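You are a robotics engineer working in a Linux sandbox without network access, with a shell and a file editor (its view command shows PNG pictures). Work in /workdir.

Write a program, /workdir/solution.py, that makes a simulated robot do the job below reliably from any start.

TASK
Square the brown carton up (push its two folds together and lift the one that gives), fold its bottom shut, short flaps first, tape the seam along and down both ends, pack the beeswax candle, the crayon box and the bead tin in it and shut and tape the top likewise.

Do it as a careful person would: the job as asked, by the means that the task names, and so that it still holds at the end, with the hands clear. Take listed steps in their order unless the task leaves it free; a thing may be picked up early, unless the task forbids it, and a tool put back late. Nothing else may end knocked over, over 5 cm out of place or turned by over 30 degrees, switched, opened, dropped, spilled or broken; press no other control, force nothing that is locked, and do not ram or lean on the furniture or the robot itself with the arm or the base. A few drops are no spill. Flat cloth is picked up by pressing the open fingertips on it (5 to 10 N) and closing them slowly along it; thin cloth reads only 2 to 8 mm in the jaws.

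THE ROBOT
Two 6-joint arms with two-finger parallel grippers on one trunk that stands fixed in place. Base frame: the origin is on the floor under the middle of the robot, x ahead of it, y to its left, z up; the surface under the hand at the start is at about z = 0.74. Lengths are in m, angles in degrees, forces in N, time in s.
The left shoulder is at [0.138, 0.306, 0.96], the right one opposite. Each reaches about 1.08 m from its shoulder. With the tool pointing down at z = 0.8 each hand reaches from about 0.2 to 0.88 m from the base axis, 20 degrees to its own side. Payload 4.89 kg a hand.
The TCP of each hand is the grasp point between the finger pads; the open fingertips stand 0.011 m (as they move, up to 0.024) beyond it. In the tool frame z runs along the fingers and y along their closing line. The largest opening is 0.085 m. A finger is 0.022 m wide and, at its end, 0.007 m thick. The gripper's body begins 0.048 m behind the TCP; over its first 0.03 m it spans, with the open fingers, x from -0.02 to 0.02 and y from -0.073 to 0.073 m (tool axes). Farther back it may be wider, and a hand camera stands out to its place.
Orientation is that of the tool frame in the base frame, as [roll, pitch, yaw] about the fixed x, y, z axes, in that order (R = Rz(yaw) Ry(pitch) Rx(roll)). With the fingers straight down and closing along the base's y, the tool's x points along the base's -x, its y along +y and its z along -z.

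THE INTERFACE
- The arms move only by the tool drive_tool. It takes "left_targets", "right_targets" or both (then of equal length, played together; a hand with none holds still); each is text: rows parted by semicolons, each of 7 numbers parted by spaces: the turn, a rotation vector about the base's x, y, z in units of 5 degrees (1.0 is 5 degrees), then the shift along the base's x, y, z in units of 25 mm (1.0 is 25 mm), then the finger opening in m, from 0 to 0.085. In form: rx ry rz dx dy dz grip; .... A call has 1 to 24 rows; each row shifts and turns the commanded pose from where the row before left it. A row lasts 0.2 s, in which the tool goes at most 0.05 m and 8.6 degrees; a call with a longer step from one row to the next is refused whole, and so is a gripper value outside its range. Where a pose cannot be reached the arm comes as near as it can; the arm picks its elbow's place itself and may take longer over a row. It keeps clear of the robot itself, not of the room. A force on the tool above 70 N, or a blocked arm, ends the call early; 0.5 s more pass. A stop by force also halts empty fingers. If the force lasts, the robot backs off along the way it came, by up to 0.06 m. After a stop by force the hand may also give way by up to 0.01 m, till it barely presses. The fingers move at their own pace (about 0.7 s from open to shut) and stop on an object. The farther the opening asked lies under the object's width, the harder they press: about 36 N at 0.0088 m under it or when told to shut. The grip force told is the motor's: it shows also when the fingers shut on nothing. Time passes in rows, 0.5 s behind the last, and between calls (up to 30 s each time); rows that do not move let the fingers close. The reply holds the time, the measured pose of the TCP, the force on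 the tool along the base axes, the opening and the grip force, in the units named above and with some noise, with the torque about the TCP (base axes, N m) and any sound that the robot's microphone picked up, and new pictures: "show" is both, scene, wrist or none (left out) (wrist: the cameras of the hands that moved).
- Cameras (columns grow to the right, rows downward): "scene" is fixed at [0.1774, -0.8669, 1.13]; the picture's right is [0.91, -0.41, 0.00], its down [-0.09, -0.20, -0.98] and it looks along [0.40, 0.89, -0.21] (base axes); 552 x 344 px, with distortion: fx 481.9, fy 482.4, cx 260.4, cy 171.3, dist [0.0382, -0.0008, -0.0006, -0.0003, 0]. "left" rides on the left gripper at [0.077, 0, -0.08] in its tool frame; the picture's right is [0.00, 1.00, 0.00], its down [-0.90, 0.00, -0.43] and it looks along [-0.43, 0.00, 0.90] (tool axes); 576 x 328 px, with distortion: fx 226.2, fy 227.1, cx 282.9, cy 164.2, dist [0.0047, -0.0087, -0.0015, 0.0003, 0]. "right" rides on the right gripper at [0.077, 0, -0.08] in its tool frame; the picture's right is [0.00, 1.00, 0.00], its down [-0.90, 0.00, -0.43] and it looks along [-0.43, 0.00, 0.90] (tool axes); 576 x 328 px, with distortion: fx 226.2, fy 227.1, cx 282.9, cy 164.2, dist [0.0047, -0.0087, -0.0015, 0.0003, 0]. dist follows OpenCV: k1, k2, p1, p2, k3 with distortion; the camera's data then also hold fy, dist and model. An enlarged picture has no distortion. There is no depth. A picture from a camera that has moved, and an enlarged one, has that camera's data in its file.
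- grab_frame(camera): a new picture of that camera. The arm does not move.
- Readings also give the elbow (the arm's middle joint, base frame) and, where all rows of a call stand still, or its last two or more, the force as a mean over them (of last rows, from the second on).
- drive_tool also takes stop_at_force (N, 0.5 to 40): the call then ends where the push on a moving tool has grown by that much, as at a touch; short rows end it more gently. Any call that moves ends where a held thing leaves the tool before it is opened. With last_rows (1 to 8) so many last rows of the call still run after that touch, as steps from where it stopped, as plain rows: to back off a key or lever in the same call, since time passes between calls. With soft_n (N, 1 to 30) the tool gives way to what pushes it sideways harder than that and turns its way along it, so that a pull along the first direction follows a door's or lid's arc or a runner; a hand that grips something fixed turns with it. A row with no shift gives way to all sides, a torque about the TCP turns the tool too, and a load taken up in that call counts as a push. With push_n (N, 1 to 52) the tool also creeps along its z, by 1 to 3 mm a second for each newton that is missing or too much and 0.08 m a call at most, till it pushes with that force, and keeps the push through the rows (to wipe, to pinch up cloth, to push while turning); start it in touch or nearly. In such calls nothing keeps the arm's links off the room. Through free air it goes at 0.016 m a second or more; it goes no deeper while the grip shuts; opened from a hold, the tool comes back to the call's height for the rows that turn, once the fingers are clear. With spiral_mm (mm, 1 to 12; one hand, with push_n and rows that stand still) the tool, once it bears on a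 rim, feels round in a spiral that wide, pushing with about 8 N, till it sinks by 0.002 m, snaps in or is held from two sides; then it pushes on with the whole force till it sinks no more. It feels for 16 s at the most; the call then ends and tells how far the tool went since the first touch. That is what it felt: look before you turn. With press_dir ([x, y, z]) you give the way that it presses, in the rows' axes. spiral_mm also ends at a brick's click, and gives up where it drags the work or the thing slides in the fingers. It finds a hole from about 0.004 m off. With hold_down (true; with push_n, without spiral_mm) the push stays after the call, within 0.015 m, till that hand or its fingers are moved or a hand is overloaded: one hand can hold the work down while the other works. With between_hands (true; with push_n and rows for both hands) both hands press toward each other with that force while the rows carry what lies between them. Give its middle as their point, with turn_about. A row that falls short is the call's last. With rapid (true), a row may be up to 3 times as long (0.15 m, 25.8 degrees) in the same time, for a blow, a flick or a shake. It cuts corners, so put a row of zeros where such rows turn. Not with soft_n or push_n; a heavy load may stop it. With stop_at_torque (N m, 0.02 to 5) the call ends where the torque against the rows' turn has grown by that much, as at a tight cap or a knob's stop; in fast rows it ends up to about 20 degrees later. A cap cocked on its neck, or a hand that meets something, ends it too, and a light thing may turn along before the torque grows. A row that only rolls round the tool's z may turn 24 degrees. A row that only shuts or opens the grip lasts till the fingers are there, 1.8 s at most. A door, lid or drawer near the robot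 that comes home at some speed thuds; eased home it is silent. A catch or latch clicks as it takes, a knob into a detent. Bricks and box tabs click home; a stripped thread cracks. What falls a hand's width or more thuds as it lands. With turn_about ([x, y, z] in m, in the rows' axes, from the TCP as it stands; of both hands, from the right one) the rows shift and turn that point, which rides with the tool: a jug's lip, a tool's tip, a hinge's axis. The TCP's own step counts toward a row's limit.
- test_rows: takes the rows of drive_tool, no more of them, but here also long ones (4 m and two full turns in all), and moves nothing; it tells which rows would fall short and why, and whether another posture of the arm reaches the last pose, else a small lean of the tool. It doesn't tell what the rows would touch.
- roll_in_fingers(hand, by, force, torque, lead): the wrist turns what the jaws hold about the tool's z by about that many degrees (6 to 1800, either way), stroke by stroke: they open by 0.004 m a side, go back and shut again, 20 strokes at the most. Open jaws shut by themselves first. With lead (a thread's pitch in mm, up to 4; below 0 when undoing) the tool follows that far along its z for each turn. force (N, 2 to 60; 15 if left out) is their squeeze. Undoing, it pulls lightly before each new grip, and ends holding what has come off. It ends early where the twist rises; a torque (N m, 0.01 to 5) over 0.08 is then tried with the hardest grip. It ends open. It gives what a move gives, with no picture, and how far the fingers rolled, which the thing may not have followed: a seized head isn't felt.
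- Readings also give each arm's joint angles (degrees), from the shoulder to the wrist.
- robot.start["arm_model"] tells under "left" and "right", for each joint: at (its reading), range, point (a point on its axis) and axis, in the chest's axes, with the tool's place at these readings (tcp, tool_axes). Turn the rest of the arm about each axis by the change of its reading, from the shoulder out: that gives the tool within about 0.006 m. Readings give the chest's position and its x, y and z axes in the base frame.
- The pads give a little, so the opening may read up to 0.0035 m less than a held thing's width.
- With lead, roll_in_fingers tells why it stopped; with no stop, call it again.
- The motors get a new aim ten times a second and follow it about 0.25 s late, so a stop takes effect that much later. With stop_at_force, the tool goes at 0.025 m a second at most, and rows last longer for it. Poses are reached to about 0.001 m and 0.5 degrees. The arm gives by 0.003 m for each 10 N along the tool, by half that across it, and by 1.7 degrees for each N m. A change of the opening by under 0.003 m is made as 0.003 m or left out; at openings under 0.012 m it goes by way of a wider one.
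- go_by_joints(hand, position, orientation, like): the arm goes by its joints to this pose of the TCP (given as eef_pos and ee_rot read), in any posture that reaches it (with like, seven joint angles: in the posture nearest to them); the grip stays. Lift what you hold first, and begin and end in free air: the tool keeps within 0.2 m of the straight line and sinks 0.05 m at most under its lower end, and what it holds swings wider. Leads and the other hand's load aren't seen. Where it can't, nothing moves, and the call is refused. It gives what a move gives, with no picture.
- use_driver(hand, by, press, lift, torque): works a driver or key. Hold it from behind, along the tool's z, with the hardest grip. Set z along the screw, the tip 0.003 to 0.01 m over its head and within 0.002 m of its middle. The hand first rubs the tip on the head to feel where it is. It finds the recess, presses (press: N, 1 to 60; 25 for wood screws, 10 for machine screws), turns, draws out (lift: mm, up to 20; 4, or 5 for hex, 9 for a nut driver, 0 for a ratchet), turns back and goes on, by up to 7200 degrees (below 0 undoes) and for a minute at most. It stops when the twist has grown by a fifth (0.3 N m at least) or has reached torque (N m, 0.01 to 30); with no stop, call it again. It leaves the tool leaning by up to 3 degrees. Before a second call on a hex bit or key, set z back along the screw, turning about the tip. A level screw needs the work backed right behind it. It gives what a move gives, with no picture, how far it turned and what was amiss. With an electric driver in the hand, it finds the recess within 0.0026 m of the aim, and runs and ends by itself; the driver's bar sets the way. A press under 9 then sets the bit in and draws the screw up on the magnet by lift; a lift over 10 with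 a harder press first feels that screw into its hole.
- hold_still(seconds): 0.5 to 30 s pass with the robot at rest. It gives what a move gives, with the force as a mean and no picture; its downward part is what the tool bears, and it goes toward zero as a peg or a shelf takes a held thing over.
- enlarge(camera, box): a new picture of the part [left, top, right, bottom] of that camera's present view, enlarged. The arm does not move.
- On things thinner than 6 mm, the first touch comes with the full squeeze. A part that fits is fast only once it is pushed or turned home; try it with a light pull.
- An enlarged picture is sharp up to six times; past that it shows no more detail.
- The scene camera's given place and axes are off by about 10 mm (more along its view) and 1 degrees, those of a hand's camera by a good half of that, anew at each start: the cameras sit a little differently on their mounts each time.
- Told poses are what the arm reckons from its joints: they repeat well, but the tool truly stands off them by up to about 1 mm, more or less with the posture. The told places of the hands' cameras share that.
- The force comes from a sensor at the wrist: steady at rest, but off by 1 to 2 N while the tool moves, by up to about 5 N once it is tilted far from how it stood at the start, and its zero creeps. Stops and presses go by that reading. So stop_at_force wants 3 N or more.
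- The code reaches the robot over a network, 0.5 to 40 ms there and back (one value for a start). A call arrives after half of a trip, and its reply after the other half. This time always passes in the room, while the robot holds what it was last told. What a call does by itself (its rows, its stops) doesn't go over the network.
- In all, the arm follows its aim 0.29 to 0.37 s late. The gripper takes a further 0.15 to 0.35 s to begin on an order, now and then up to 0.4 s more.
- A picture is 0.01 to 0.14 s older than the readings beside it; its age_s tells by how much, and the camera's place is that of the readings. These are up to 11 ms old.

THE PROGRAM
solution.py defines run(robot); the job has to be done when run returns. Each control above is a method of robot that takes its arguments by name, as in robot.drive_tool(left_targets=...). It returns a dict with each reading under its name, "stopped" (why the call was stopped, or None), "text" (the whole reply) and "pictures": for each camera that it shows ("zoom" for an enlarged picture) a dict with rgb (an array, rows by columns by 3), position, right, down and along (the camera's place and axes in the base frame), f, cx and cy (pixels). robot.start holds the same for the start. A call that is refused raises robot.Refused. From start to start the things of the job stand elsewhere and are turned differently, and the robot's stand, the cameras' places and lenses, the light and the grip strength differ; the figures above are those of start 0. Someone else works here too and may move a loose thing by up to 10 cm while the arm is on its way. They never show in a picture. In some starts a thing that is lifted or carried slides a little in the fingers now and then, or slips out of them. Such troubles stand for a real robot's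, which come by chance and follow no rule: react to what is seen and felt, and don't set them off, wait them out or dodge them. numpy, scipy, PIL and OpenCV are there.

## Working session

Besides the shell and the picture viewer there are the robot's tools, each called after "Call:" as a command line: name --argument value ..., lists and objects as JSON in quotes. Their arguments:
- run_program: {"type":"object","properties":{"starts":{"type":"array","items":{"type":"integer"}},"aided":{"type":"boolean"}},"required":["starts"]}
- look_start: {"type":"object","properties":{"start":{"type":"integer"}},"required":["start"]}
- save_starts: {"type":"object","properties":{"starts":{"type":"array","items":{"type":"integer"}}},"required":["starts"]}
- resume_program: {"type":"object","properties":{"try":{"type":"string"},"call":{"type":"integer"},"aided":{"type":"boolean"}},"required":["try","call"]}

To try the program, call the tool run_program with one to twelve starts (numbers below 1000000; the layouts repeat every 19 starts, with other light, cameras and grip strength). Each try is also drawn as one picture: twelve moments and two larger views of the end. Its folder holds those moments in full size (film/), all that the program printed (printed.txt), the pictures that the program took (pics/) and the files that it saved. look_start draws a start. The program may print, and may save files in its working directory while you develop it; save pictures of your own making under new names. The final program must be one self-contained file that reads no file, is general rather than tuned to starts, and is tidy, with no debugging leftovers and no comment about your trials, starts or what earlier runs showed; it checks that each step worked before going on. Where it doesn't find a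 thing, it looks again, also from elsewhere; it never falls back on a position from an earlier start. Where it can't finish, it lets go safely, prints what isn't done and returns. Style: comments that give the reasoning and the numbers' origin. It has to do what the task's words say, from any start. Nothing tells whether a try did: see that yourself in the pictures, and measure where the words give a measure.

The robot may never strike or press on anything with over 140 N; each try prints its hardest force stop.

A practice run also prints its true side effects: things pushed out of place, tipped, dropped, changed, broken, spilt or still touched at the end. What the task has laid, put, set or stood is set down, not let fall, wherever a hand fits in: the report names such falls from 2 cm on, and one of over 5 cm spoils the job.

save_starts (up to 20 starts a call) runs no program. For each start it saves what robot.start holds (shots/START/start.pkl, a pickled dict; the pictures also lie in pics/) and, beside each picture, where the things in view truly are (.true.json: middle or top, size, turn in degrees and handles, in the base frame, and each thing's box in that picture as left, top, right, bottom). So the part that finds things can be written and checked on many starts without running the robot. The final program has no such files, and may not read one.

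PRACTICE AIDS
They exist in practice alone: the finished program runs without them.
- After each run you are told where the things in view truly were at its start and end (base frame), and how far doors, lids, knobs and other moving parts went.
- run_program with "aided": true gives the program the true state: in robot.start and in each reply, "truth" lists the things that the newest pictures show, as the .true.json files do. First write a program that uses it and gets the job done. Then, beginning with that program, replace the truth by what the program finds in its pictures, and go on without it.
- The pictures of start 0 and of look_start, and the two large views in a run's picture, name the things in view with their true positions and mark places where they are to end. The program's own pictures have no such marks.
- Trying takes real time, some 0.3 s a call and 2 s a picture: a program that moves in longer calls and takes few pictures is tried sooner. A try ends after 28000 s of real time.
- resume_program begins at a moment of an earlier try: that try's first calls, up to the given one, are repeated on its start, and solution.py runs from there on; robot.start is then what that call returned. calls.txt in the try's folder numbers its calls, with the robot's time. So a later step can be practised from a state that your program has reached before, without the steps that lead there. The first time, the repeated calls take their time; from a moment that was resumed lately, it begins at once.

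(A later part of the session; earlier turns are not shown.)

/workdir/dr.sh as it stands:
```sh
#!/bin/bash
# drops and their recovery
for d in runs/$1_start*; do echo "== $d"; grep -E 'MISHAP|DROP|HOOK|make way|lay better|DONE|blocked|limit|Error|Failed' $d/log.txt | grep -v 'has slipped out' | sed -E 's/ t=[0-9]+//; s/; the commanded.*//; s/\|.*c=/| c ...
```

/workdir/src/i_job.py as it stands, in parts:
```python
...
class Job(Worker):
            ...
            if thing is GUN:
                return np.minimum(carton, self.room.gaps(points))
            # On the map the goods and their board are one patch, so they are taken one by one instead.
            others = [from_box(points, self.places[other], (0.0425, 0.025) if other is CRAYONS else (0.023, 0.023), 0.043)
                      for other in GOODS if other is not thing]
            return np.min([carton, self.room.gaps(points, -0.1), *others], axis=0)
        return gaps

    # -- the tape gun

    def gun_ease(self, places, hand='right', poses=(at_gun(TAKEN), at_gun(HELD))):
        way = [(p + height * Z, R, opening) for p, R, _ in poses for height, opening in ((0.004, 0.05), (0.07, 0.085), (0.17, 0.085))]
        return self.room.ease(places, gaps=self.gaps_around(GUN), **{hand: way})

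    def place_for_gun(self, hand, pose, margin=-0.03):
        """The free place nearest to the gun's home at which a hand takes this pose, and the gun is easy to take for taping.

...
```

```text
truly, at the end (base frame, m): brown carton middle [0.633, 0.173, 0.866], turned 178.0 degrees; beeswax candle middle [0.698, 0.406, 0.765], turned -91.0 degrees; brown carton inside top [0.63, 0.096, 0.911], turned 178.0 degrees; crayon box middle [0.786, 0.404, 0.763], turned -91.0 degrees; bead tin middle [0.873, 0.402, 0.763], turned -91.0 degrees; brown carton right bottom flap middle [0.554, 0.098, 0.913], turned to 89.8 degrees (shut 90.0, open 0.0); brown carton right wall middle [0.516, 0.101, 0.866], turned to 88.5 degrees (shut 90.0, open 0.0); brown carton back bottom flap middle [0.625, 0.058, 0.917], turned to 89.7 degrees (shut 90.0, open 0.0); brown carton back wall middle [0.623, 0.02, 0.866], turned to 91.5 degrees (shut 90.0, open 0.0); brown carton front bottom flap middle [0.631, 0.135, 0.917], turned to 90.1 degrees (shut 90.0, open 0.0); brown carton right top flap middle [0.516, 0.101, 0.782], turned to 0.0 degrees (shut 90.0, open 0.0); pink t-shirt middle [0.811, -0.457, 0.772], its own corners (two of the hem, then the upper outer ends) [[0.709, -0.484, 0.742], [0.798, -0.499, 0.741], [0.884, -0.529, 0.743], [0.773, -0.364, 0.741]], the middle of its top edge [0.907, -0.423, 0.749], 23% lying open
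truly, parts that move: brown carton back wall turns from 90 (shut) to 0 (open) degrees: 178 at the start, 45 to 178 on the way, 91.5 at the end; brown carton back bottom flap turns from 90 (shut) to 0 (open) degrees: 0 at the start, 0 to 90 on the way, 89.7 at the end; brown carton right bottom flap turns from 90 (shut) to 0 (open) degrees: -0 at the start, -0 to 99.3 on the way, 89.8 at the end; brown carton left bottom flap turns from 90 (shut) to 0 (open) degrees: 0 at the start, 0 to 96.5 on the way, 89.8 at the end; brown carton back top flap turns from 90 (shut) to 0 (open) degrees: 0 at the start, 0 to 5.1 on the way, 0.8 at the end; brown carton front bottom flap turns from 90 (shut) to 0 (open) degrees: 0 at the start, 0 to 90.1 on the way, 90.1 at the end; brown carton left wall turns from 90 (shut) to 0 (open) degrees: 2 at the start, 2 to 135.1 on the way, 88.5 at the end; brown carton front top flap turns from 90 (shut) to 0 (open) degrees: 0 at the start, -0.5 to 2.4 on the way, 1.9 at the end

start 80: the program crashed; ended at 789 s after 456 calls; force stops 3, the hardest at 78 N; side effects: none; picture: runs/065_start80/film.png
truly, at the start (base frame, m): brown carton middle [0.709, 0.089, 0.742], turned -104.0 degrees; beeswax candle middle [0.56, 0.315, 0.765], turned -50.0 degrees; brown carton inside top [0.666, 0.1, 0.818], turned -104.0 degrees; crayon box middle [0.627, 0.371, 0.763], turned -50.0 degrees; bead tin middle [0.695, 0.428, 0.763], turned -50.0 degrees; brown carton back bottom flap middle [0.585, -0.034, 0.751], turned to 0.0 degrees (shut 90.0, open 0.0); brown carton right bottom flap middle [0.58, -0.069, 0.744], turned to -0.0 degrees (shut 90.0, open 0.0); brown carton back wall middle [0.671, -0.056, 0.751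], turned to 178.0 degrees (shut 90.0, open 0.0); red project board middle [0.627, 0.371, 0.744], turned -50.0 degrees; brown carton front bottom flap middle [0.623, 0.111, 0.742], turned to 0.0 degrees (shut 90.0, open 0.0); brown carton back top flap middle [0.758, -0.079, 0.751], turned to 0.0 degrees (shut 90.0, open 0.0); brown carton left bottom flap middle [0.635, 0.144, 0.748], turned to 0.0 degrees (shut 90.0, open 0.0); brown carton left wall middle [0.717, 0.123, 0.748], turned to 2.0 degrees (shut 90.0, open 0.0); blue tape gun middle [0.677, -0.279, 0.769], turned 0.0 degrees; brown carton front top flap middle [0.795, 0.067, 0.742], turned to 0.0 degrees (shut 90.0, open 0.0); brown carton left top flap middle [0.8, 0.102, 0.748], turned to 0.0 degrees (shut 90.0, open 0.0)
truly, at the end (base frame, m): brown carton middle [0.64, 0.156, 0.793], turned 2.0 degrees; brown carton front top flap middle [0.641, 0.127, 0.868], turned to 49.5 degrees (shut 90.0, open 0.0); brown carton back top flap middle [0.651, 0.029, 0.871], turned to 43.6 degrees (shut 90.0, open 0.0); brown carton left top flap middle [0.572, 0.078, 0.84], turned to 88.7 degrees (shut 90.0, open 0.0); brown carton right top flap middle [0.72, 0.081, 0.84], turned to 88.6 degrees (shut 90.0, open 0.0); brown carton back wall middle [0.652, 0.003, 0.792], turned to 92.6 degrees (shut 90.0, open 0.0); brown carton left wall middle [0.534, 0.075, 0.793], turned to 87.4 degrees (shut 90.0, open 0.0); blue tape gun middle [0.722, -0.055, 0.789], turned -137.0 degrees; brown carton front bottom flap middle [0.642, 0.118, 0.742], turned to 89.9 degrees (shut 90.0, open 0.0); red project board middle [0.627, 0.371, 0.744], turned -50.0 degrees
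truly, parts that move: brown carton back bottom flap turns from 90 (shut) to 0 (open) degrees: 0 at the start, -1.3 to 90.1 on the way, 89.9 at the end; brown carton right bottom flap turns from 90 (shut) to 0 (open) degrees: -0 at the start, -0 to 98.3 on the way, 89.7 at the end; brown carton back wall turns from 90 (shut) to 0 (open) degrees: 178 at the start, 45 to 178 on the way, 92.6 at the end; brown carton front bottom flap turns from 90 (shut) to 0 (open) degrees: 0 at the start, 0 to 90.1 on the way, 89.9 at the end; brown carton back top flap turns from 90 (shut) to 0 (open) degrees: 0 at the start, 0 to 89.9 on the way, 43.6 at the end; brown carton left bottom flap turns from 90 (shut) to 0 (open) degrees: 0 at the start, 0 to 96 on the way, 89.7 at the end; brown carton left wall turns from 90 (shut) to 0 (open) degrees: 2 at the start, 2 to 135.1 on the way, 87.4 at the end; brown carton front top flap turns from 90 (shut) to 0 (open) degrees: 0 at the start, -0.5 to 90 on the way, 49.5 at the end
Traceback (most recent call last):
  File "solution.py", line 1953, in run
    try: main(JOB)
         ~~~~^^^^^
  File "solution.py", line 2016, in main
    job.do(*step)
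    ~~~~~~^^^^^^^
  File "solution.py", line 1866, in do
    raise Failed('five attempts have failed')
<run_path>.Failed: five attempts have failed

During handling of the above exception, another exception occurred:

Traceback (most recent call last):
  File "solution.py", line 1954, in run
    except Exception: say('\n'.join(l for l in traceback.format_exc().split('\n') if 'File' in l or not l.startswith(' '))[-700:]); print(traceback.format_exc()[-200:])
                                                                                                                                    ~~~~~^^^^^^^^^^^^^^^^^^^^^^^^^^^^^^^
  File "solution.py", line 2001, in print
    if SPY.bad==5: raise RuntimeError('enough')
                   ^^^^^^^^^^^^^^^^^^^^^^^^^^^^
RuntimeError: enough

start 82: the program ran to its end; ended at 933 s after 519 calls; force stops 0; side effects: none; picture: runs/065_start82/film.png
truly, at the start (base frame, m): brown carton middle [0.537, 0.183, 0.742], turned -69.0 degrees; beeswax candle middle [0.616, 0.494, 0.765], turned 119.0 degrees; brown carton inside top [0.496, 0.166, 0.818], turned -69.0 degrees; crayon box middle [0.539, 0.451, 0.763], turned 119.0 degrees; bead tin middle [0.462, 0.408, 0.763], turned 119.0 degrees; brown carton back wall middle [0.592, 0.043, 0.751], turned to 178.0 degrees (shut 90.0, open 0.0); brown carton back bottom flap middle [0.509, 0.011, 0.751], turned to 0.0 degrees (shut 90.0, open 0.0); brown carton right wall middle [0.605, 0.01, 0.744], turned to 2.0 degrees (shut 90.0, open 0.0); brown carton right bottom flap middle [0.526, -0.021, 0.744], turned to -0.0 degrees (shut 90.0, open 0.0); brown carton back top flap middle [0.675, 0.075, 0.751], turned to 0.0 degrees (shut 90.0, open 0.0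); brown carton right top flap middle [0.684, 0.041, 0.744], turned to -0.0 degrees (shut 90.0, open 0.0); red project board middle [0.539, 0.451, 0.744], turned 119.0 degrees; brown carton front bottom flap middle [0.455, 0.15, 0.742], turned to 0.0 degrees (shut 90.0, open 0.0); brown carton left wall middle [0.525, 0.215, 0.748], turned to 2.0 degrees (shut 90.0, open 0.0); brown carton left bottom flap middle [0.445, 0.185, 0.748], turned to 0.0 degrees (shut 90.0, open 0.0); brown carton front top flap middle [0.62, 0.215, 0.742], turned to 0.0 degrees (shut 90.0, open 0.0)
truly, at the end (base frame, m): brown carton middle [0.544, 0.225, 0.792], turned 2.0 degrees; pink t-shirt middle [0.711, -0.407, 0.772], its own corners (two of the hem, then the upper outer ends) [[0.609, -0.434, 0.742], [0.698, -0.449, 0.741], [0.783, -0.479, 0.743], [0.673, -0.314, 0.741]], the middle of its top edge [0.807, -0.374, 0.749], 23% lying open; red project board middle [0.539, 0.451, 0.744], turned 119.0 degrees; blue tape gun middle [0.515, -0.202, 0.769], turned -11.0 degrees
truly, parts that move: brown carton back wall turns from 90 (shut) to 0 (open) degrees: 178 at the start, 45 to 178 on the way, 90.2 at the end; brown carton back bottom flap turns from 90 (shut) to 0 (open) degrees: 0 at the start, 0 to 90.1 on the way, 90 at the end; brown carton right wall turns from 90 (shut) to 0 (open) degrees: 2 at the start, 2 to 135.1 on the way, 89.8 at the end; brown carton right bottom flap turns from 90 (shut) to 0 (open) degrees: -0 at the start, -0 to 100 on the way, 89.7 at the end; brown carton back top flap turns from 90 (shut) to 0 (open) degrees: 0 at the start, 0 to 90.3 on the way, 90 at the end; brown carton right top flap turns from 90 (shut) to 0 (open) degrees: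 -0 at the start, -0 to 96.2 on the way, 89.9 at the end; brown carton front bottom flap turns from 90 (shut) to 0 (open) degrees: 0 at the start, 0 to 90.1 on the way, 89.9 at the end; brown carton left wall turns from 90 (shut) to 0 (open) degrees: 2 at the start, 2 to 135.1 on the way, 89.8 at the end
DONE

start 103: the program ran to its end; ended at 586 s after 321 calls; force stops 0; side effects: none; picture: runs/065_start103/film.png
truly, at the start (base frame, m): brown carton middle [0.628, -0.371, 0.742], turned -134.0 degrees; beeswax candle middle [0.846, -0.241, 0.765], turned -34.0 degrees; brown carton inside top [0.596, -0.34, 0.818], turned -134.0 degrees; crayon box middle [0.895, -0.168, 0.763], turned -34.0 degrees; bead tin middle [0.944, -0.094, 0.763], turned -34.0 degrees; brown carton back wall middle [0.524, -0.478, 0.751], turned to 178.0 degrees (shut 90.0, open 0.0); brown carton back bottom flap middle [0.46, -0.416, 0.751], turned to 0.0 degrees (shut 90.0, open 0.0); brown carton back top flap middle [0.588, -0.54, 0.751], turned to 0.0 degrees (shut 90.0, open 0.0); blue tape gun middle [0.432, -0.628, 0.769], turned -48.0 degrees; brown carton front bottom flap middle [0.564, -0.309, 0.742], turned to 0.0 degrees (shut 90.0, open 0.0); brown carton left wall middle [0.653, -0.345, 0.748], turned to 2.0 degrees (shut 90.0, open 0.0); brown carton front top flap middle [0.692, -0.432, 0.742], turned to 0.0 degrees (shut 90.0, open 0.0); brown carton left bottom flap middle [0.592, -0.286, 0.748], turned to 0.0 degrees (shut 90.0, open 0.0); brown carton left top flap middle [0.714, -0.405, 0.748], turned to 0.0 degrees (shut 90.0, open 0.0); red project board middle [0.895, -0.168, 0.744], turned -34.0 degrees; leaflet middle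 [0.852, -0.637, 0.873], turned -129.0 degrees
truly, at the end (base frame, m): brown carton middle [0.661, -0.257, 0.866], turned -180.0 degrees; beeswax candle middle [0.846, -0.235, 0.765], turned -35.0 degrees; brown carton inside top [0.662, -0.334, 0.911], turned -180.0 degrees; crayon box middle [0.896, -0.163, 0.763], turned -35.0 degrees; bead tin middle [0.946, -0.091, 0.763], turned -35.0 degrees; brown carton back bottom flap middle [0.662, -0.385, 0.945], turned to 42.1 degrees (shut 90.0, open 0.0); brown carton front bottom flap middle [0.661, -0.284, 0.944], turned to 44.9 degrees (shut 90.0, open 0.0); brown carton right bottom flap middle [0.588, -0.334, 0.916], turned to 86.3 degrees (shut 90.0, open 0.0); brown carton left bottom flap middle [0.735, -0.333, 0.916], turned to 86.6 degrees (shut 90.0, open 0.0); brown carton back wall middle [0.662, -0.411, 0.866], turned to 90.2 degrees (shut 90.0, open 0.0); brown carton right wall middle [0.55, -0.335, 0.866], turned to 89.8 degrees (shut 90.0, open 0.0)
truly, parts that move: brown carton back wall turns from 90 (shut) to 0 (open) degrees: 178 at the start, 45 to 178 on the way, 90.2 at the end; brown carton back bottom flap turns from 90 (shut) to 0 (open) degrees: 0 at the start, 0 to 89.6 on the way, 42.1 at the end; brown carton back top flap turns from 90 (shut) to 0 (open) degrees: 0 at the start, 0 to 2.8 on the way, 0 at the end; brown carton front bottom flap turns from 90 (shut) to 0 (open) degrees: 0 at the start, -1 to 88.8 on the way, 44.9 at the end; brown carton left wall turns from 90 (shut) to 0 (open) degrees: 2 at the start, 2 to 135.1 on the way, 89.8 at the end; brown carton front top flap turns from 90 (shut) to 0 (open) degrees: 0 at the start, -0.3 to 2.4 on the way, 1.5 at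 the end; brown carton left bottom flap turns from 90 (shut) to 0 (open) degrees: 0 at the start, 0 to 95.9 on the way, 86.6 at the end; brown carton left top flap turns from 90 (shut) to 0 (open) degrees: 0 at the start, 0 to 0.6 on the way, 0.6 at the end

start 85: the program ran to its end; ended at 959 s after 542 calls; force stops 0; side effects: none; picture: runs/065_start85/film.png
truly, at the start (base frame, m): brown carton middle [0.719, 0.153, 0.742], turned -91.0 degrees; beeswax candle middle [0.693, 0.521, 0.765], turned -160.0 degrees; brown carton inside top [0.674, 0.153, 0.818], turned -91.0 degrees; crayon box middle [0.723, 0.438, 0.763], turned -160.0 degrees; bead tin middle [0.753, 0.355, 0.763], turned -160.0 degrees; brown carton back bottom flap middle [0.628, 0.004, 0.751], turned to 0.0 degrees (shut 90.0, open 0.0); brown carton back wall middle [0.717, 0.003, 0.751], turned to 178.0 degrees (shut 90.0, open 0.0); brown carton front bottom flap middle [0.63, 0.154, 0.742], turned to 0.0 degrees (shut 90.0, open 0.0); brown carton left bottom flap middle [0.634, 0.189, 0.748], turned to 0.0 degrees (shut 90.0, open 0.0); brown carton left wall middle [0.719, 0.188, 0.748], turned to 2.0 degrees (shut 90.0, open 0.0); brown carton back top flap middle [0.806, 0.002, 0.751], turned to 0.0 degrees (shut 90.0, open 0.0); red project board middle [0.723, 0.438, 0.744], turned -160.0 degrees; brown carton front top flap middle [0.808, 0.152, 0.742], turned to 0.0 degrees (shut 90.0, open 0.0); blue tape gun middle [0.725, -0.229, 0.769], turned -1.0 degrees; brown carton left top flap middle [0.804, 0.187, 0.748], turned to 0.0 degrees (shut 90.0, open 0.0)
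truly, at the end (base frame, m): brown carton middle [0.671, 0.133, 0.792], turned 0.0 degrees; red project board middle [0.723, 0.438, 0.744], turned -160.0 degrees
truly, parts that move: brown carton back bottom flap turns from 90 (shut) to 0 (open) degrees: 0 at the start, 0 to 90 on the way, 90 at the end; brown carton back wall turns from 90 (shut) to 0 (open) degrees: 178 at the start, 45 to 178 on the way, 92.3 at the end; brown carton front bottom flap turns from 90 (shut) to 0 (open) degrees: 0 at the start, 0 to 90.1 on the way, 89.9 at the end; brown carton left bottom flap turns from 90 (shut) to 0 (open) degrees: 0 at the start, 0 to 96.7 on the way, 89.7 at the end; brown carton left wall turns from 90 (shut) to 0 (open) degrees: 2 at the start, 2 to 135.1 on the way, 87.7 at the end; brown carton back top flap turns from 90 (shut) to 0 (open) degrees: 0 at the start, 0 to 90.3 on the way, 90 at the end; brown carton front top flap turns from 90 (shut) to 0 (open) degrees: 0 at the start, -0.7 to 90.3 on the way, 90.3 at the end; brown carton left top flap turns from 90 (shut) to 0 (open) degrees: 0 at the start, 0 to 99.1 on the way, 90 at the end
DONE

start 88: the program ran to its end; ended at 1142 s after 631 calls; force stops 0; side effects: none; picture: runs/065_start88/film.png
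truly, at the start (base frame, m): brown carton middle [0.552, 0.066, 0.742], turned -73.0 degrees; beeswax candle middle [0.5, 0.478, 0.765], turned -137.0 degrees; brown carton inside top [0.51, 0.053, 0.818], turned -73.0 degrees; crayon box middle [0.559, 0.413, 0.763], turned -137.0 degrees; bead tin middle [0.619, 0.348, 0.763], turned -137.0 degrees; brown carton back wall middle [0.596, -0.077, 0.751], turned to 178.0 degrees (shut 90.0, open 0.0); brown carton back bottom flap middle [0.511, -0.103, 0.751], turned to 0.0 degrees (shut 90.0, open 0.0); red project board middle [0.559, 0.413, 0.744], turned -137.0 degrees; brown carton right bottom flap middle [0.525, -0.135, 0.744], turned to -0.0 degrees (shut 90.0, open 0.0); brown carton back top flap middle [0.681, -0.051, 0.751], turned to 0.0 degrees (shut 90.0, open 0.0); brown carton front bottom flap middle [0.467, 0.041, 0.742], turned to 0.0 degrees (shut 90.0, open 0.0); brown carton left wall middle [0.542, 0.1, 0.748], turned to 2.0 degrees (shut 90.0, open 0.0); brown carton left bottom flap middle [0.461, 0.075, 0.748], turned to 0.0 degrees (shut 90.0, open 0.0); brown carton front top flap middle [0.637, 0.092, 0.742], turned to 0.0 degrees (shut 90.0, open 0.0); brown carton left top flap middle [0.623, 0.125, 0.748], turned to 0.0 degrees (shut 90.0, open 0.0); blue tape gun middle [0.615, -0.254, 0.769], turned 5.0 degrees
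truly, at the end (base frame, m): brown carton middle [0.599, 0.15, 0.792], turned -10.0 degrees; red project board middle [0.559, 0.413, 0.744], turned -137.0 degrees; pink t-shirt middle [0.761, -0.457, 0.772], its own corners (two of the hem, then the upper outer ends) [[0.659, -0.484, 0.742], [0.748, -0.499, 0.741], [0.833, -0.529, 0.743], [0.723, -0.363, 0.741]], the middle of its top edge [0.857, -0.424, 0.749], 23% lying open; blue tape gun middle [0.615, -0.255, 0.769], turned 5.0 degrees
truly, parts that move: brown carton back wall turns from 90 (shut) to 0 (open) degrees: 178 at the start, 45 to 178 on the way, 90.2 at the end; brown carton back bottom flap turns from 90 (shut) to 0 (open) degrees: 0 at the start, -0.1 to 90.1 on the way, 90 at the end; brown carton right bottom flap turns from 90 (shut) to 0 (open) degrees: -0 at the start, -0 to 98.3 on the way, 89.7 at the end; brown carton back top flap turns from 90 (shut) to 0 (open) degrees: 0 at the start, 0 to 90.3 on the way, 89.9 at the end; brown carton front bottom flap turns from 90 (shut) to 0 (open) degrees: 0 at the start, 0 to 90.1 on the way, 90 at the end; brown carton left wall turns from 90 (shut) to 0 (open) degrees: 2 at the start, 2 to 135.1 on the way, 89.8 at the end; brown carton left bottom flap turns from 90 (shut) to 0 (open) degrees: 0 at the start, 0 to 96.3 on the way, 89.7 at the end; brown carton front top flap turns from 90 (shut) to 0 (open) degrees: 0 at the start, -0.2 to 90.3 on the way, 90.2 at the end
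DONE

start 108: the program ran to its end; ended at 1182 s after 650 calls; force stops 0; side effects: none; picture: runs/065_start108/film.png
truly, at the start (base frame, m): beeswax candle middle [1.005, 0.036, 0.765], turned -9.0 degrees; brown carton inside top [0.753, -0.064, 0.818], turned -124.0 degrees; crayon box middle [1.018, 0.123, 0.763], turned -9.0 degrees; bead tin middle [1.031, 0.21, 0.763], turned -9.0 degrees; blue tape gun middle [0.545, -0.357, 0.769], turned -46.0 degrees; brown carton right top flap middle [0.759, -0.29, 0.744], turned to -0.0 degrees (shut 90.0, open 0.0); brown carton back top flap middle [0.781, -0.262, 0.751], turned to 0.0 degrees (shut 90.0, open 0.0); brown carton right wall middle [0.688, -0.243, 0.744], turned to 2.0 degrees (shut 90.0, open 0.0); brown carton back wall middle [0.707, -0.213, 0.751], turned to 178.0 degrees (shut 90.0, open 0.0); brown carton right bottom flap middle [0.617, -0.196, 0.744], turned to -0.0 degrees (shut 90.0, open 0.0); brown carton back bottom flap middle [0.633, -0.164, 0.751], turned to 0.0 degrees (shut 90.0, open 0.0); pink t-shirt middle [0.533, -0.614, 0.772], its own corners (two of the hem, then the upper outer ends) [[0.442, -0.561, 0.742], [0.495, -0.634, 0.741], [0.533, -0.716, 0.743], [0.572, -0.521, 0.741]], the middle of its top edge [0.625, -0.658, 0.749], 23% lying open; brown carton front top flap middle [0.864, -0.138, 0.742], turned to 0.0 degrees (shut 90.0, open 0.0); brown carton left top flap middle [0.88, -0.106, 0.748], turned to 0.0 degrees (shut 90.0, open 0.0); brown carton left wall middle [0.809, -0.059, 0.748], turned to 2.0 degrees (shut 90.0, open 0.0); brown carton front bottom flap middle [0.716, -0.039, 0.742], turned to 0.0 degrees (shut 90.0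, open 0.0)
truly, at the end (base frame, m): brown carton middle [0.741, -0.035, 0.792], turned -4.0 degrees; pink t-shirt middle [0.533, -0.614, 0.772], its own corners (two of the hem, then the upper outer ends) [[0.442, -0.561, 0.742], [0.495, -0.634, 0.741], [0.533, -0.716, 0.743], [0.57, -0.521, 0.741]], the middle of its top edge [0.625, -0.658, 0.749], 23% lying open; blue tape gun middle [0.545, -0.358, 0.769], turned -46.0 degrees
truly, parts that move: brown carton right top flap turns from 90 (shut) to 0 (open) degrees: -0 at the start, -0 to 95.8 on the way, 89.7 at the end; brown carton back top flap turns from 90 (shut) to 0 (open) degrees: 0 at the start, -0.1 to 90 on the way, 89.8 at the end; brown carton right wall turns from 90 (shut) to 0 (open) degrees: 2 at the start, 2 to 135 on the way, 87.4 at the end; brown carton back wall turns from 90 (shut) to 0 (open) degrees: 178 at the start, 45 to 178 on the way, 92.6 at the end; brown carton right bottom flap turns from 90 (shut) to 0 (open) degrees: -0 at the start, -0 to 97.5 on the way, 89.7 at the end; brown carton back bottom flap turns from 90 (shut) to 0 (open) degrees: 0 at the start, 0 to 90.3 on the way, 90 at the end; brown carton front top flap turns from 90 (shut) to 0 (open) degrees: 0 at the start, -0.8 to 90 on the way, 90 at the end; brown carton left top flap turns from 90 (shut) to 0 (open) degrees: 0 at the start, 0 to 97.8 on the way, 89.7 at the end
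DONE

start 92: the program crashed; ended at 313 s after 163 calls; force stops 0; side effects: none; picture: runs/065_start92/film.png
truly, at the start (base frame, m): beeswax candle middle [0.66, 0.566, 0.765], turned 126.0 degrees; brown carton inside top [0.579, 0.218, 0.818], turned -116.0 degrees; crayon box middle [0.589, 0.515, 0.763], turned 126.0 degrees; bead tin middle [0.517, 0.463, 0.763], turned 126.0 degrees; brown carton back bottom flap middle [0.473, 0.103, 0.751], turned to 0.0 degrees (shut 90.0, open 0.0); brown carton right bottom flap middle [0.461, 0.069, 0.744], turned to -0.0 degrees (shut 90.0, open 0.0); brown carton back wall middle [0.553, 0.063, 0.751], turned to 178.0 degrees (shut 90.0, open 0.0); brown carton back top flap middle [0.633, 0.024, 0.751], turned to 0.0 degrees (shut 90.0, open 0.0); red project board middle [0.589, 0.515, 0.744], turned 126.0 degrees; brown carton front bottom flap middle [0.539, 0.237, 0.742], turned to 0.0 degrees (shut 90.0, open 0.0); brown carton left bottom flap middle [0.558, 0.267, 0.748], turned to 0.0 degrees (shut 90.0, open 0.0); brown carton left wall middle [0.634, 0.229, 0.748], turned to 2.0 degrees (shut 90.0, open 0.0); blue tape gun middle [0.59, -0.158, 0.769], turned -9.0 degrees; brown carton front top flap middle [0.699, 0.159, 0.742], turned to 0.0 degrees (shut 90.0, open 0.0); brown carton left top flap middle [0.711, 0.192, 0.748], turned to 0.0 degrees (shut 90.0, open 0.0)
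truly, at the end (base frame, m): brown carton middle [0.561, 0.26, 0.866], turned -177.0 degrees; beeswax candle middle [0.66, 0.566, 0.765], turned 126.0 degrees; brown carton inside top [0.564, 0.183, 0.911], turned -177.0 degrees; crayon box middle [0.589, 0.515, 0.763], turned 126.0 degrees; bead tin middle [0.517, 0.463, 0.763], turned 126.0 degrees; brown carton back bottom flap middle [0.564, 0.132, 0.945], turned to 43.0 degrees (shut 90.0, open 0.0); brown carton front bottom flap middle [0.562, 0.231, 0.942], turned to 48.9 degrees (shut 90.0, open 0.0); brown carton right bottom flap middle [0.489, 0.179, 0.915], turned to 87.4 degrees (shut 90.0, open 0.0); brown carton left bottom flap middle [0.637, 0.187, 0.915], turned to 87.8 degrees (shut 90.0, open 0.0); brown carton back wall middle [0.565, 0.106, 0.866], turned to 91.2 degrees (shut 90.0, open 0.0); brown carton right wall middle [0.451, 0.178, 0.866], turned to 88.8 degrees (shut 90.0, open 0.0)
truly, parts that move: brown carton back bottom flap turns from 90 (shut) to 0 (open) degrees: 0 at the start, 0 to 89.4 on the way, 43 at the end; brown carton right bottom flap turns from 90 (shut) to 0 (open) degrees: -0 at the start, -0 to 100.5 on the way, 87.4 at the end; brown carton back wall turns from 90 (shut) to 0 (open) degrees: 178 at the start, 45 to 178 on the way, 91.2 at the end; brown carton back top flap turns from 90 (shut) to 0 (open) degrees: 0 at the start, 0 to 3.4 on the way, 1.5 at the end; brown carton front bottom flap turns from 90 (shut) to 0 (open) degrees: 0 at the start, 0 to 90 on the way, 48.9 at the end; brown carton left bottom flap turns from 90 (shut) to 0 (open) degrees: 0 at the start, 0 to 95.5 on the way, 87.8 at the end; brown carton left wall turns from 90 (shut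) to 0 (open) degrees: 2 at the start, 2 to 135.1 on the way, 88.8 at the end; brown carton front top flap turns from 90 (shut) to 0 (open) degrees: 0 at the start, -0.3 to 1.7 on the way, 1.5 at the end
Traceback (most recent call last):
  File "solution.py", line 1953, in run
    try: main(JOB)
         ~~~~^^^^^
  File "solution.py", line 2016, in main
    job.do(*step)
    ~~~~~~^^^^^^^
  File "solution.py", line 1866, in do
    raise Failed('five attempts have failed')
<run_path>.Failed: five attempts have failed

During handling of the above exception, another exception occurred:

Traceback (most recent call last):
  File "solution.py", line 1954, in run
    except Exception: say('\n'.join(l for l in traceback.format_exc().split('\n') if 'File' in l or not l.startswith(' '))[-700:]); print(traceback.format_exc()[-200:])
                                                                                                                                    ~~~~~^^^^^^^^^^^^^^^^^^^^^^^^^^^^^^^
  File "solution.py", line 2001, in print
    if SPY.bad==5: raise RuntimeError('enough')
                   ^^^^^^^^^^^^^^^^^^^^^^^^^^^^
RuntimeError: enough

start 94: the program ran to its end; ended at 434 s after 239 calls; force stops 0; side effects: parcel gun is still touched; picture: runs/065_start94/film.png
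truly, at the start (base frame, m): brown carton middle [0.677, 0.108, 0.742], turned -58.0 degrees; beeswax candle middle [0.529, 0.498, 0.765], turned -171.0 degrees; brown carton inside top [0.639, 0.085, 0.818], turned -58.0 degrees; crayon box middle [0.542, 0.411, 0.763], turned -171.0 degrees; bead tin middle [0.555, 0.324, 0.763], turned -171.0 degrees; brown carton front bottom flap middle [0.602, 0.061, 0.742], turned to 0.0 degrees (shut 90.0, open 0.0); brown carton left bottom flap middle [0.586, 0.093, 0.748], turned to 0.0 degrees (shut 90.0, open 0.0); brown carton back bottom flap middle [0.682, -0.066, 0.751], turned to 0.0 degrees (shut 90.0, open 0.0); brown carton right bottom flap middle [0.704, -0.093, 0.744], turned to -0.0 degrees (shut 90.0, open 0.0); brown carton left wall middle [0.658, 0.138, 0.748], turned to 2.0 degrees (shut 90.0, open 0.0); brown carton back wall middle [0.757, -0.018, 0.751], turned to 178.0 degrees (shut 90.0, open 0.0); blue tape gun middle [0.637, -0.218, 0.769], turned -15.0 degrees; red project board middle [0.542, 0.411, 0.744], turned -171.0 degrees; brown carton right wall middle [0.776, -0.048, 0.744], turned to 2.0 degrees (shut 90.0, open 0.0); brown carton left top flap middle [0.73, 0.183, 0.748], turned to 0.0 degrees (shut 90.0, open 0.0); brown carton front top flap middle [0.752, 0.156, 0.742], turned to 0.0 degrees (shut 90.0, open 0.0)
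truly, at the end (base frame, m): brown carton middle [0.626, 0.172, 0.866], turned 179.0 degrees; brown carton inside top [0.625, 0.095, 0.911], turned 179.0 degrees; bead tin middle [0.555, 0.324, 0.763], turned -171.0 degrees; blue tape gun middle [0.68, -0.232, 0.769], turned -17.0 degrees; brown carton back top flap middle [0.624, 0.019, 0.778], turned to 1.0 degrees (shut 90.0, open 0.0); brown carton back wall middle [0.624, 0.018, 0.866], turned to 90.1 degrees (shut 90.0, open 0.0); brown carton back bottom flap middle [0.624, 0.056, 0.917], turned to 89.9 degrees (shut 90.0, open 0.0); brown carton right top flap middle [0.513, 0.097, 0.782], turned to 0.0 degrees (shut 90.0, open 0.0); brown carton right wall middle [0.513, 0.097, 0.866], turned to 89.9 degrees (shut 90.0, open 0.0); pink t-shirt middle [0.811, -0.457, 0.772], its own corners (two of the hem, then the upper outer ends) [[0.709, -0.484, 0.742], [0.798, -0.499, 0.741], [0.884, -0.529, 0.743], [0.773, -0.364, 0.741]], the middle of its top edge [0.907, -0.423, 0.749], 23% lying open; brown carton right bottom flap middle [0.551, 0.096, 0.913], turned to 89.9 degrees (shut 90.0, open 0.0); brown carton left top flap middle [0.737, 0.093, 0.782], turned to 0.0 degrees (shut 90.0, open 0.0); brown carton front bottom flap middle [0.626, 0.134, 0.917], turned to 90.2 degrees (shut 90.0, open 0.0); brown carton front top flap middle [0.626, 0.171, 0.778], turned to 1.5 degrees (shut 90.0, open 0.0); red project board middle [0.542, 0.411, 0.744], turned -171.0 degrees
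truly, parts that move: brown carton front bottom flap turns from 90 (shut) to 0 (open) degrees: 0 at the start, 0 to 90.2 on the way, 90.2 at the end; brown carton left bottom flap turns from 90 (shut) to 0 (open) degrees: 0 at the start, 0 to 95.8 on the way, 89.7 at the end; brown carton back bottom flap turns from 90 (shut) to 0 (open) degrees: 0 at the start, -0.1 to 90.1 on the way, 89.9 at the end; brown carton right bottom flap turns from 90 (shut) to 0 (open) degrees: -0 at the start, -0 to 96.2 on the way, 89.9 at the end; brown carton left wall turns from 90 (shut) to 0 (open) degrees: 2 at the start, 2 to 135.1 on the way, 89.9 at the end; brown carton back wall turns from 90 (shut) to 0 (open) degrees: 178 at the start, 45 to 178 on the way, 90.1 at the end; brown carton right wall turns from 90 (shut) to 0 (open) degrees: 2 at the start, 2 to 135.1 on the way, 89.9 at the end; brown carton left top flap turns from 90 (shut) to 0 (open) degrees: 0 at the start, 0 to 0 on the way, 0 at the end
```

```bash
cd /workdir; ./dr.sh 065 | sed 's/back after taping the [a-z]* //g; s/the tape gun/gun/g'
```

```text
== runs/065_start103
[73] lay better 0 1.8r;[137] ! the left hand does not reach its goal
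[167] DROP at [ .7  -.52  1.  ] -> [.61 -.50 .76] -83.0 0 | c=[.66 -.20 .86] yaw=162.0;[182] lay better 1 .7r
[194] DROP at [ .47 -.57  1.04] -> [.39 -.65 .76] 134.0 176 | c=[.66 -.20 .86] yaw=162.0;[207] lay better 1 1.1r;[228] lay better 2 3.8r;[231] ! gun is not where it was seen;[243] lay better 2 1.1r;[307] ! the left hand does not reach its goal;<run_path>.Failed: five attempts have failed;
== runs/065_start108
[93] DROP at [ .63 -.32  .9 ] -> [.61 -.31 .76] -65.0 0 | c=[.74 -.03 .86] yaw=177.0
[164] DROP at [ .5  -.26  .92] -> [.59 -.28 .78] -29.0 90 | c=[.73 -.04 .86] yaw=-179.0;[187] lay better 2 3.0r;[204] lay better 1 4.0r;[223] lay better 2 2.1r;[308] MISHAP pack the beeswax candle the fingers have missed the beeswax candle;HOOKED
[456] DROP at [ .89 -.12  .98] -> [.91 -.12 .89] -64.0 84 | c=[.74 -.03 .79] yaw=-5.0;[477] ! the tape does not catch
[543] DROP at [ .55 -.33  .84] -> [.53 -.37 .76] -38.0 0 | c=[.73 -.03 .79] yaw=-4.0
[610] DROP at [ .5  -.28  .88] -> [.49 -.27 .76] -31.0 0 | c=[.74 -.03 .79] yaw=-4.0;[650] DONE;
== runs/065_start76
[127] DROP at [ .59 -.17  .85] -> [.57 -.11 .76] -2.0 0 | c=[.63 .17 .86] yaw=-179.0;[203] MISHAP pack the beeswax candle the fingers have missed the beeswax candle;[268] MISHAP pack the bead tin the carton is not where it was seen;[294] MISHAP pack the bead tin the carton is not where it was seen;<run_path>.Failed: the carton is not where it was seen;RuntimeError: enough;
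== runs/065_start77
[128] DROP at [ .56 -.17  .83] -> [.58 -.16 .76] 4.0 0 | c=[.59 .20 .86] yaw=-177.0
[343] DROP at [ .48 -.11  .88] -> [.47 -.1 .76] -16.0 0 | c=[.60 .20 .79] yaw=.0;[368] lay better 1 2.6r;[371] ! gun is not where it was seen;[380] lay better 1 2.5r;[391] ! a thing does not come to rest where it should;[406] lay better 1 2.5r;[425] lay better 2 1.9r;[459] DONE;
== runs/065_start78
[88] DROP at [ .65 -.21  .9 ] -> [.67 -.19 .76] -32.0 0 | c=[.65 .14 .86] yaw=171.0
[158] DROP at [ .45 -.08  .93] -> None None None | c=[.65 .14 .86] yaw=174.0;[189] ! gun is not to be seen;[204] ! gun is not to be seen;[219] ! gun is not to be seen;<run_path>.Failed: gun is not to be seen;RuntimeError: enough;
== runs/065_start79
[125] DROP at [ .48 -.12  .9 ] -> [.50 -.10 .76] -46.0 0 | c=[.63 .17 .86] yaw=178.0;[150] lay better 1 2.9r;[190] lay better 1 4.7r;[195] ! gun is not where it was seen;[210] ! gun is not to be seen;<run_path>.Failed: gun is not to be seen;RuntimeError: enough;
== runs/065_start80
[77] DROP at [ .7  -.19  .95] -> [.67 -.16 .76] -7.0 0 | c=[.65 .14 .86] yaw=18.0
[107] DROP at [ .78 -0.    1.06] -> None None None | c=[.65 .14 .86] yaw=18.0;[121] lay better 2 .8l;[144] lay better 0 .4r
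[371] DROP at [ .63 -.29  .85] -> [.66 -.29 .76] .0 0 | c=[.64 .14 .79] yaw=.0
[395] DROP at [ .77 -.1   .98] -> [.65 -.08 .82] -175.0 90 | c=[.64 .14 .79] yaw=.0;[408] lay better 2 -.6r;[408] make way [.66 .15 -.14] .74 .14;    415 stopped in row 6 (right hand): the force on the tool passed its limit at 78 N (the readings are from;[415] ! stopped in row 6 (right hand): the force on the tool passed its limit at 78 N (the readings are from a;[425] lay better 2 -1.3r;[425] make way [.70 .19 -.11] .56 .15;    432 stopped in row 6 (right hand): the force on the tool passed its limit at 72 N (the readings are from;[432] ! stopped in row 6 (right hand): the force on the tool passed its limit at 72 N (the readings are from a;[442] lay better 2 -1.0l;[442] make way [.72 .21 1.34] .56 .15;    449 stopped in row 6 (right hand): the force on the tool passed its limit at 76 N (the readings are from;[449] ! stopped in row 6 (right hand): the force on the tool passed its limit at 76 N (the readings are from a;<run_path>.Failed: five attempts have failed;
== runs/065_start82
[77] DROP at [ .67 -.02  1.06] -> [.59 .05 .76] -152.0 0 | c=[.51 .24 .86] yaw=-168.0;[90] lay better 1 -1.1l;[90] make way [.55 .33 11.34] 2.48 .14;[109] lay better 0 3.4r
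[122] DROP at [ .47 -.19  1.04] -> [.45 -.17 .76] -6.0 0 | c=[.54 .40 .87] yaw=-169.0 tilt=93
[232] DROP at [ .44 -.18  .83] -> [.45 -.14 .76] -19.0 0 | c=[.54 .22 .86] yaw=-178.0
[397] DROP at [ .49 -.18  .82] -> [.51 -.20 .76] -7.0 0 | c=[.54 .22 .79] yaw=2.0;[519] DONE;
== runs/065_start85
[77] DROP at [ .72 -.19  .92] -> [.72 -.19 .76] -1.0 0 | c=[.67 .13 .86] yaw=179.0
[304] DROP at [ .79 -.11  .98] -> [.81 -.07 .76] -98.0 176 | c=[.66 .13 .79] yaw=.0;[315] lay better 1 -1.1l;[315] make way [.66 .19 -.07] .95 .14;[333] lay better 1 .9r;[352] lay better 2 5.6r
[416] DROP at [ .67 -.25  .84] -> [.72 -.23 .76] -8.0 0 | c=[.67 .13 .79] yaw=.0
[440] DROP at [ .69 -.22  .89] -> [.71 -.29 .76] 28.0 0 | c=[.67 .13 .79] yaw=.0;[542] DONE;
== runs/065_start88
[95] DROP at [.71 .03 1.06] -> [.77 .01 .76] -62.0 176 | 90 leftT=1 leftW=88 rightB=90 rightT=-0 rightW=88 ;[109] lay better 1 -.0r;[109] make way [.54 .25 -1.19] 2.31 .14;[129] lay better 1 .5r
[142] DROP at [ .67 -.06  1.03] -> [.52 -.15 .76] -61.0 0 | =52 leftB=88 leftT=1 leftW=89 rightT=-0 rightW=89 
[258] DROP at [ .5  -.2   .86] -> [.48 -.16 .76] -12.0 0 | c=[.60 .14 .86] yaw=171.0
[468] DROP at [ .42 -.11  .91] -> [.50 -.17 .78] -5.0 90 | c=[.59 .15 .79] yaw=-1.0;[492] lay better 2 4.4r;[509] lay better 1 5.1r;HOOKED
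[521] DROP at [ .55 -.26  .87] -> [.61 -.23 .83] 26.0 104 | c=[.59 .15 .79] yaw=-1.0;[531] lay better 2 4.4r;[631] DONE;
== runs/065_start92
[76] ! gun does not sit in the fingers as it should
[106] DROP at [ .67 -0.    1.02] -> [.74 .05 .76] -121.0 176 | c=[.56 .26 .86] yaw=-177.0;[119] lay better 1 1.6r;[124] ! the fingers do not get down beside gun;[134] lay better 1 1.6r;[140] ! the fingers do not get down beside gun;[150] lay better 1 1.6r;[156] ! the fingers do not get down beside gun;<run_path>.Failed: five attempts have failed;
== runs/065_start94
[113] DROP at [ .66 -.14  .96] -> [.64 -.13 .76] -22.0 0 | c=[.63 .17 .86] yaw=174.0
[137] DROP at [ .65 -.1   .93] -> [.67 -.08 .76] -49.0 0 | c=[.63 .17 .86] yaw=173.0;[152] lay better 0 1.5r;HOOKED
[226] DROP at [ .43 -.05  .93] -> [.51 -.06 .87] -27.0 83 | c=[.62 .17 .86] yaw=179.0;[231] ! a thing does not come to rest where it should;<run_path>.Failed: a thing does not come to rest where it should;<run_path>.Failed: a thing does not come to rest where it should;
```

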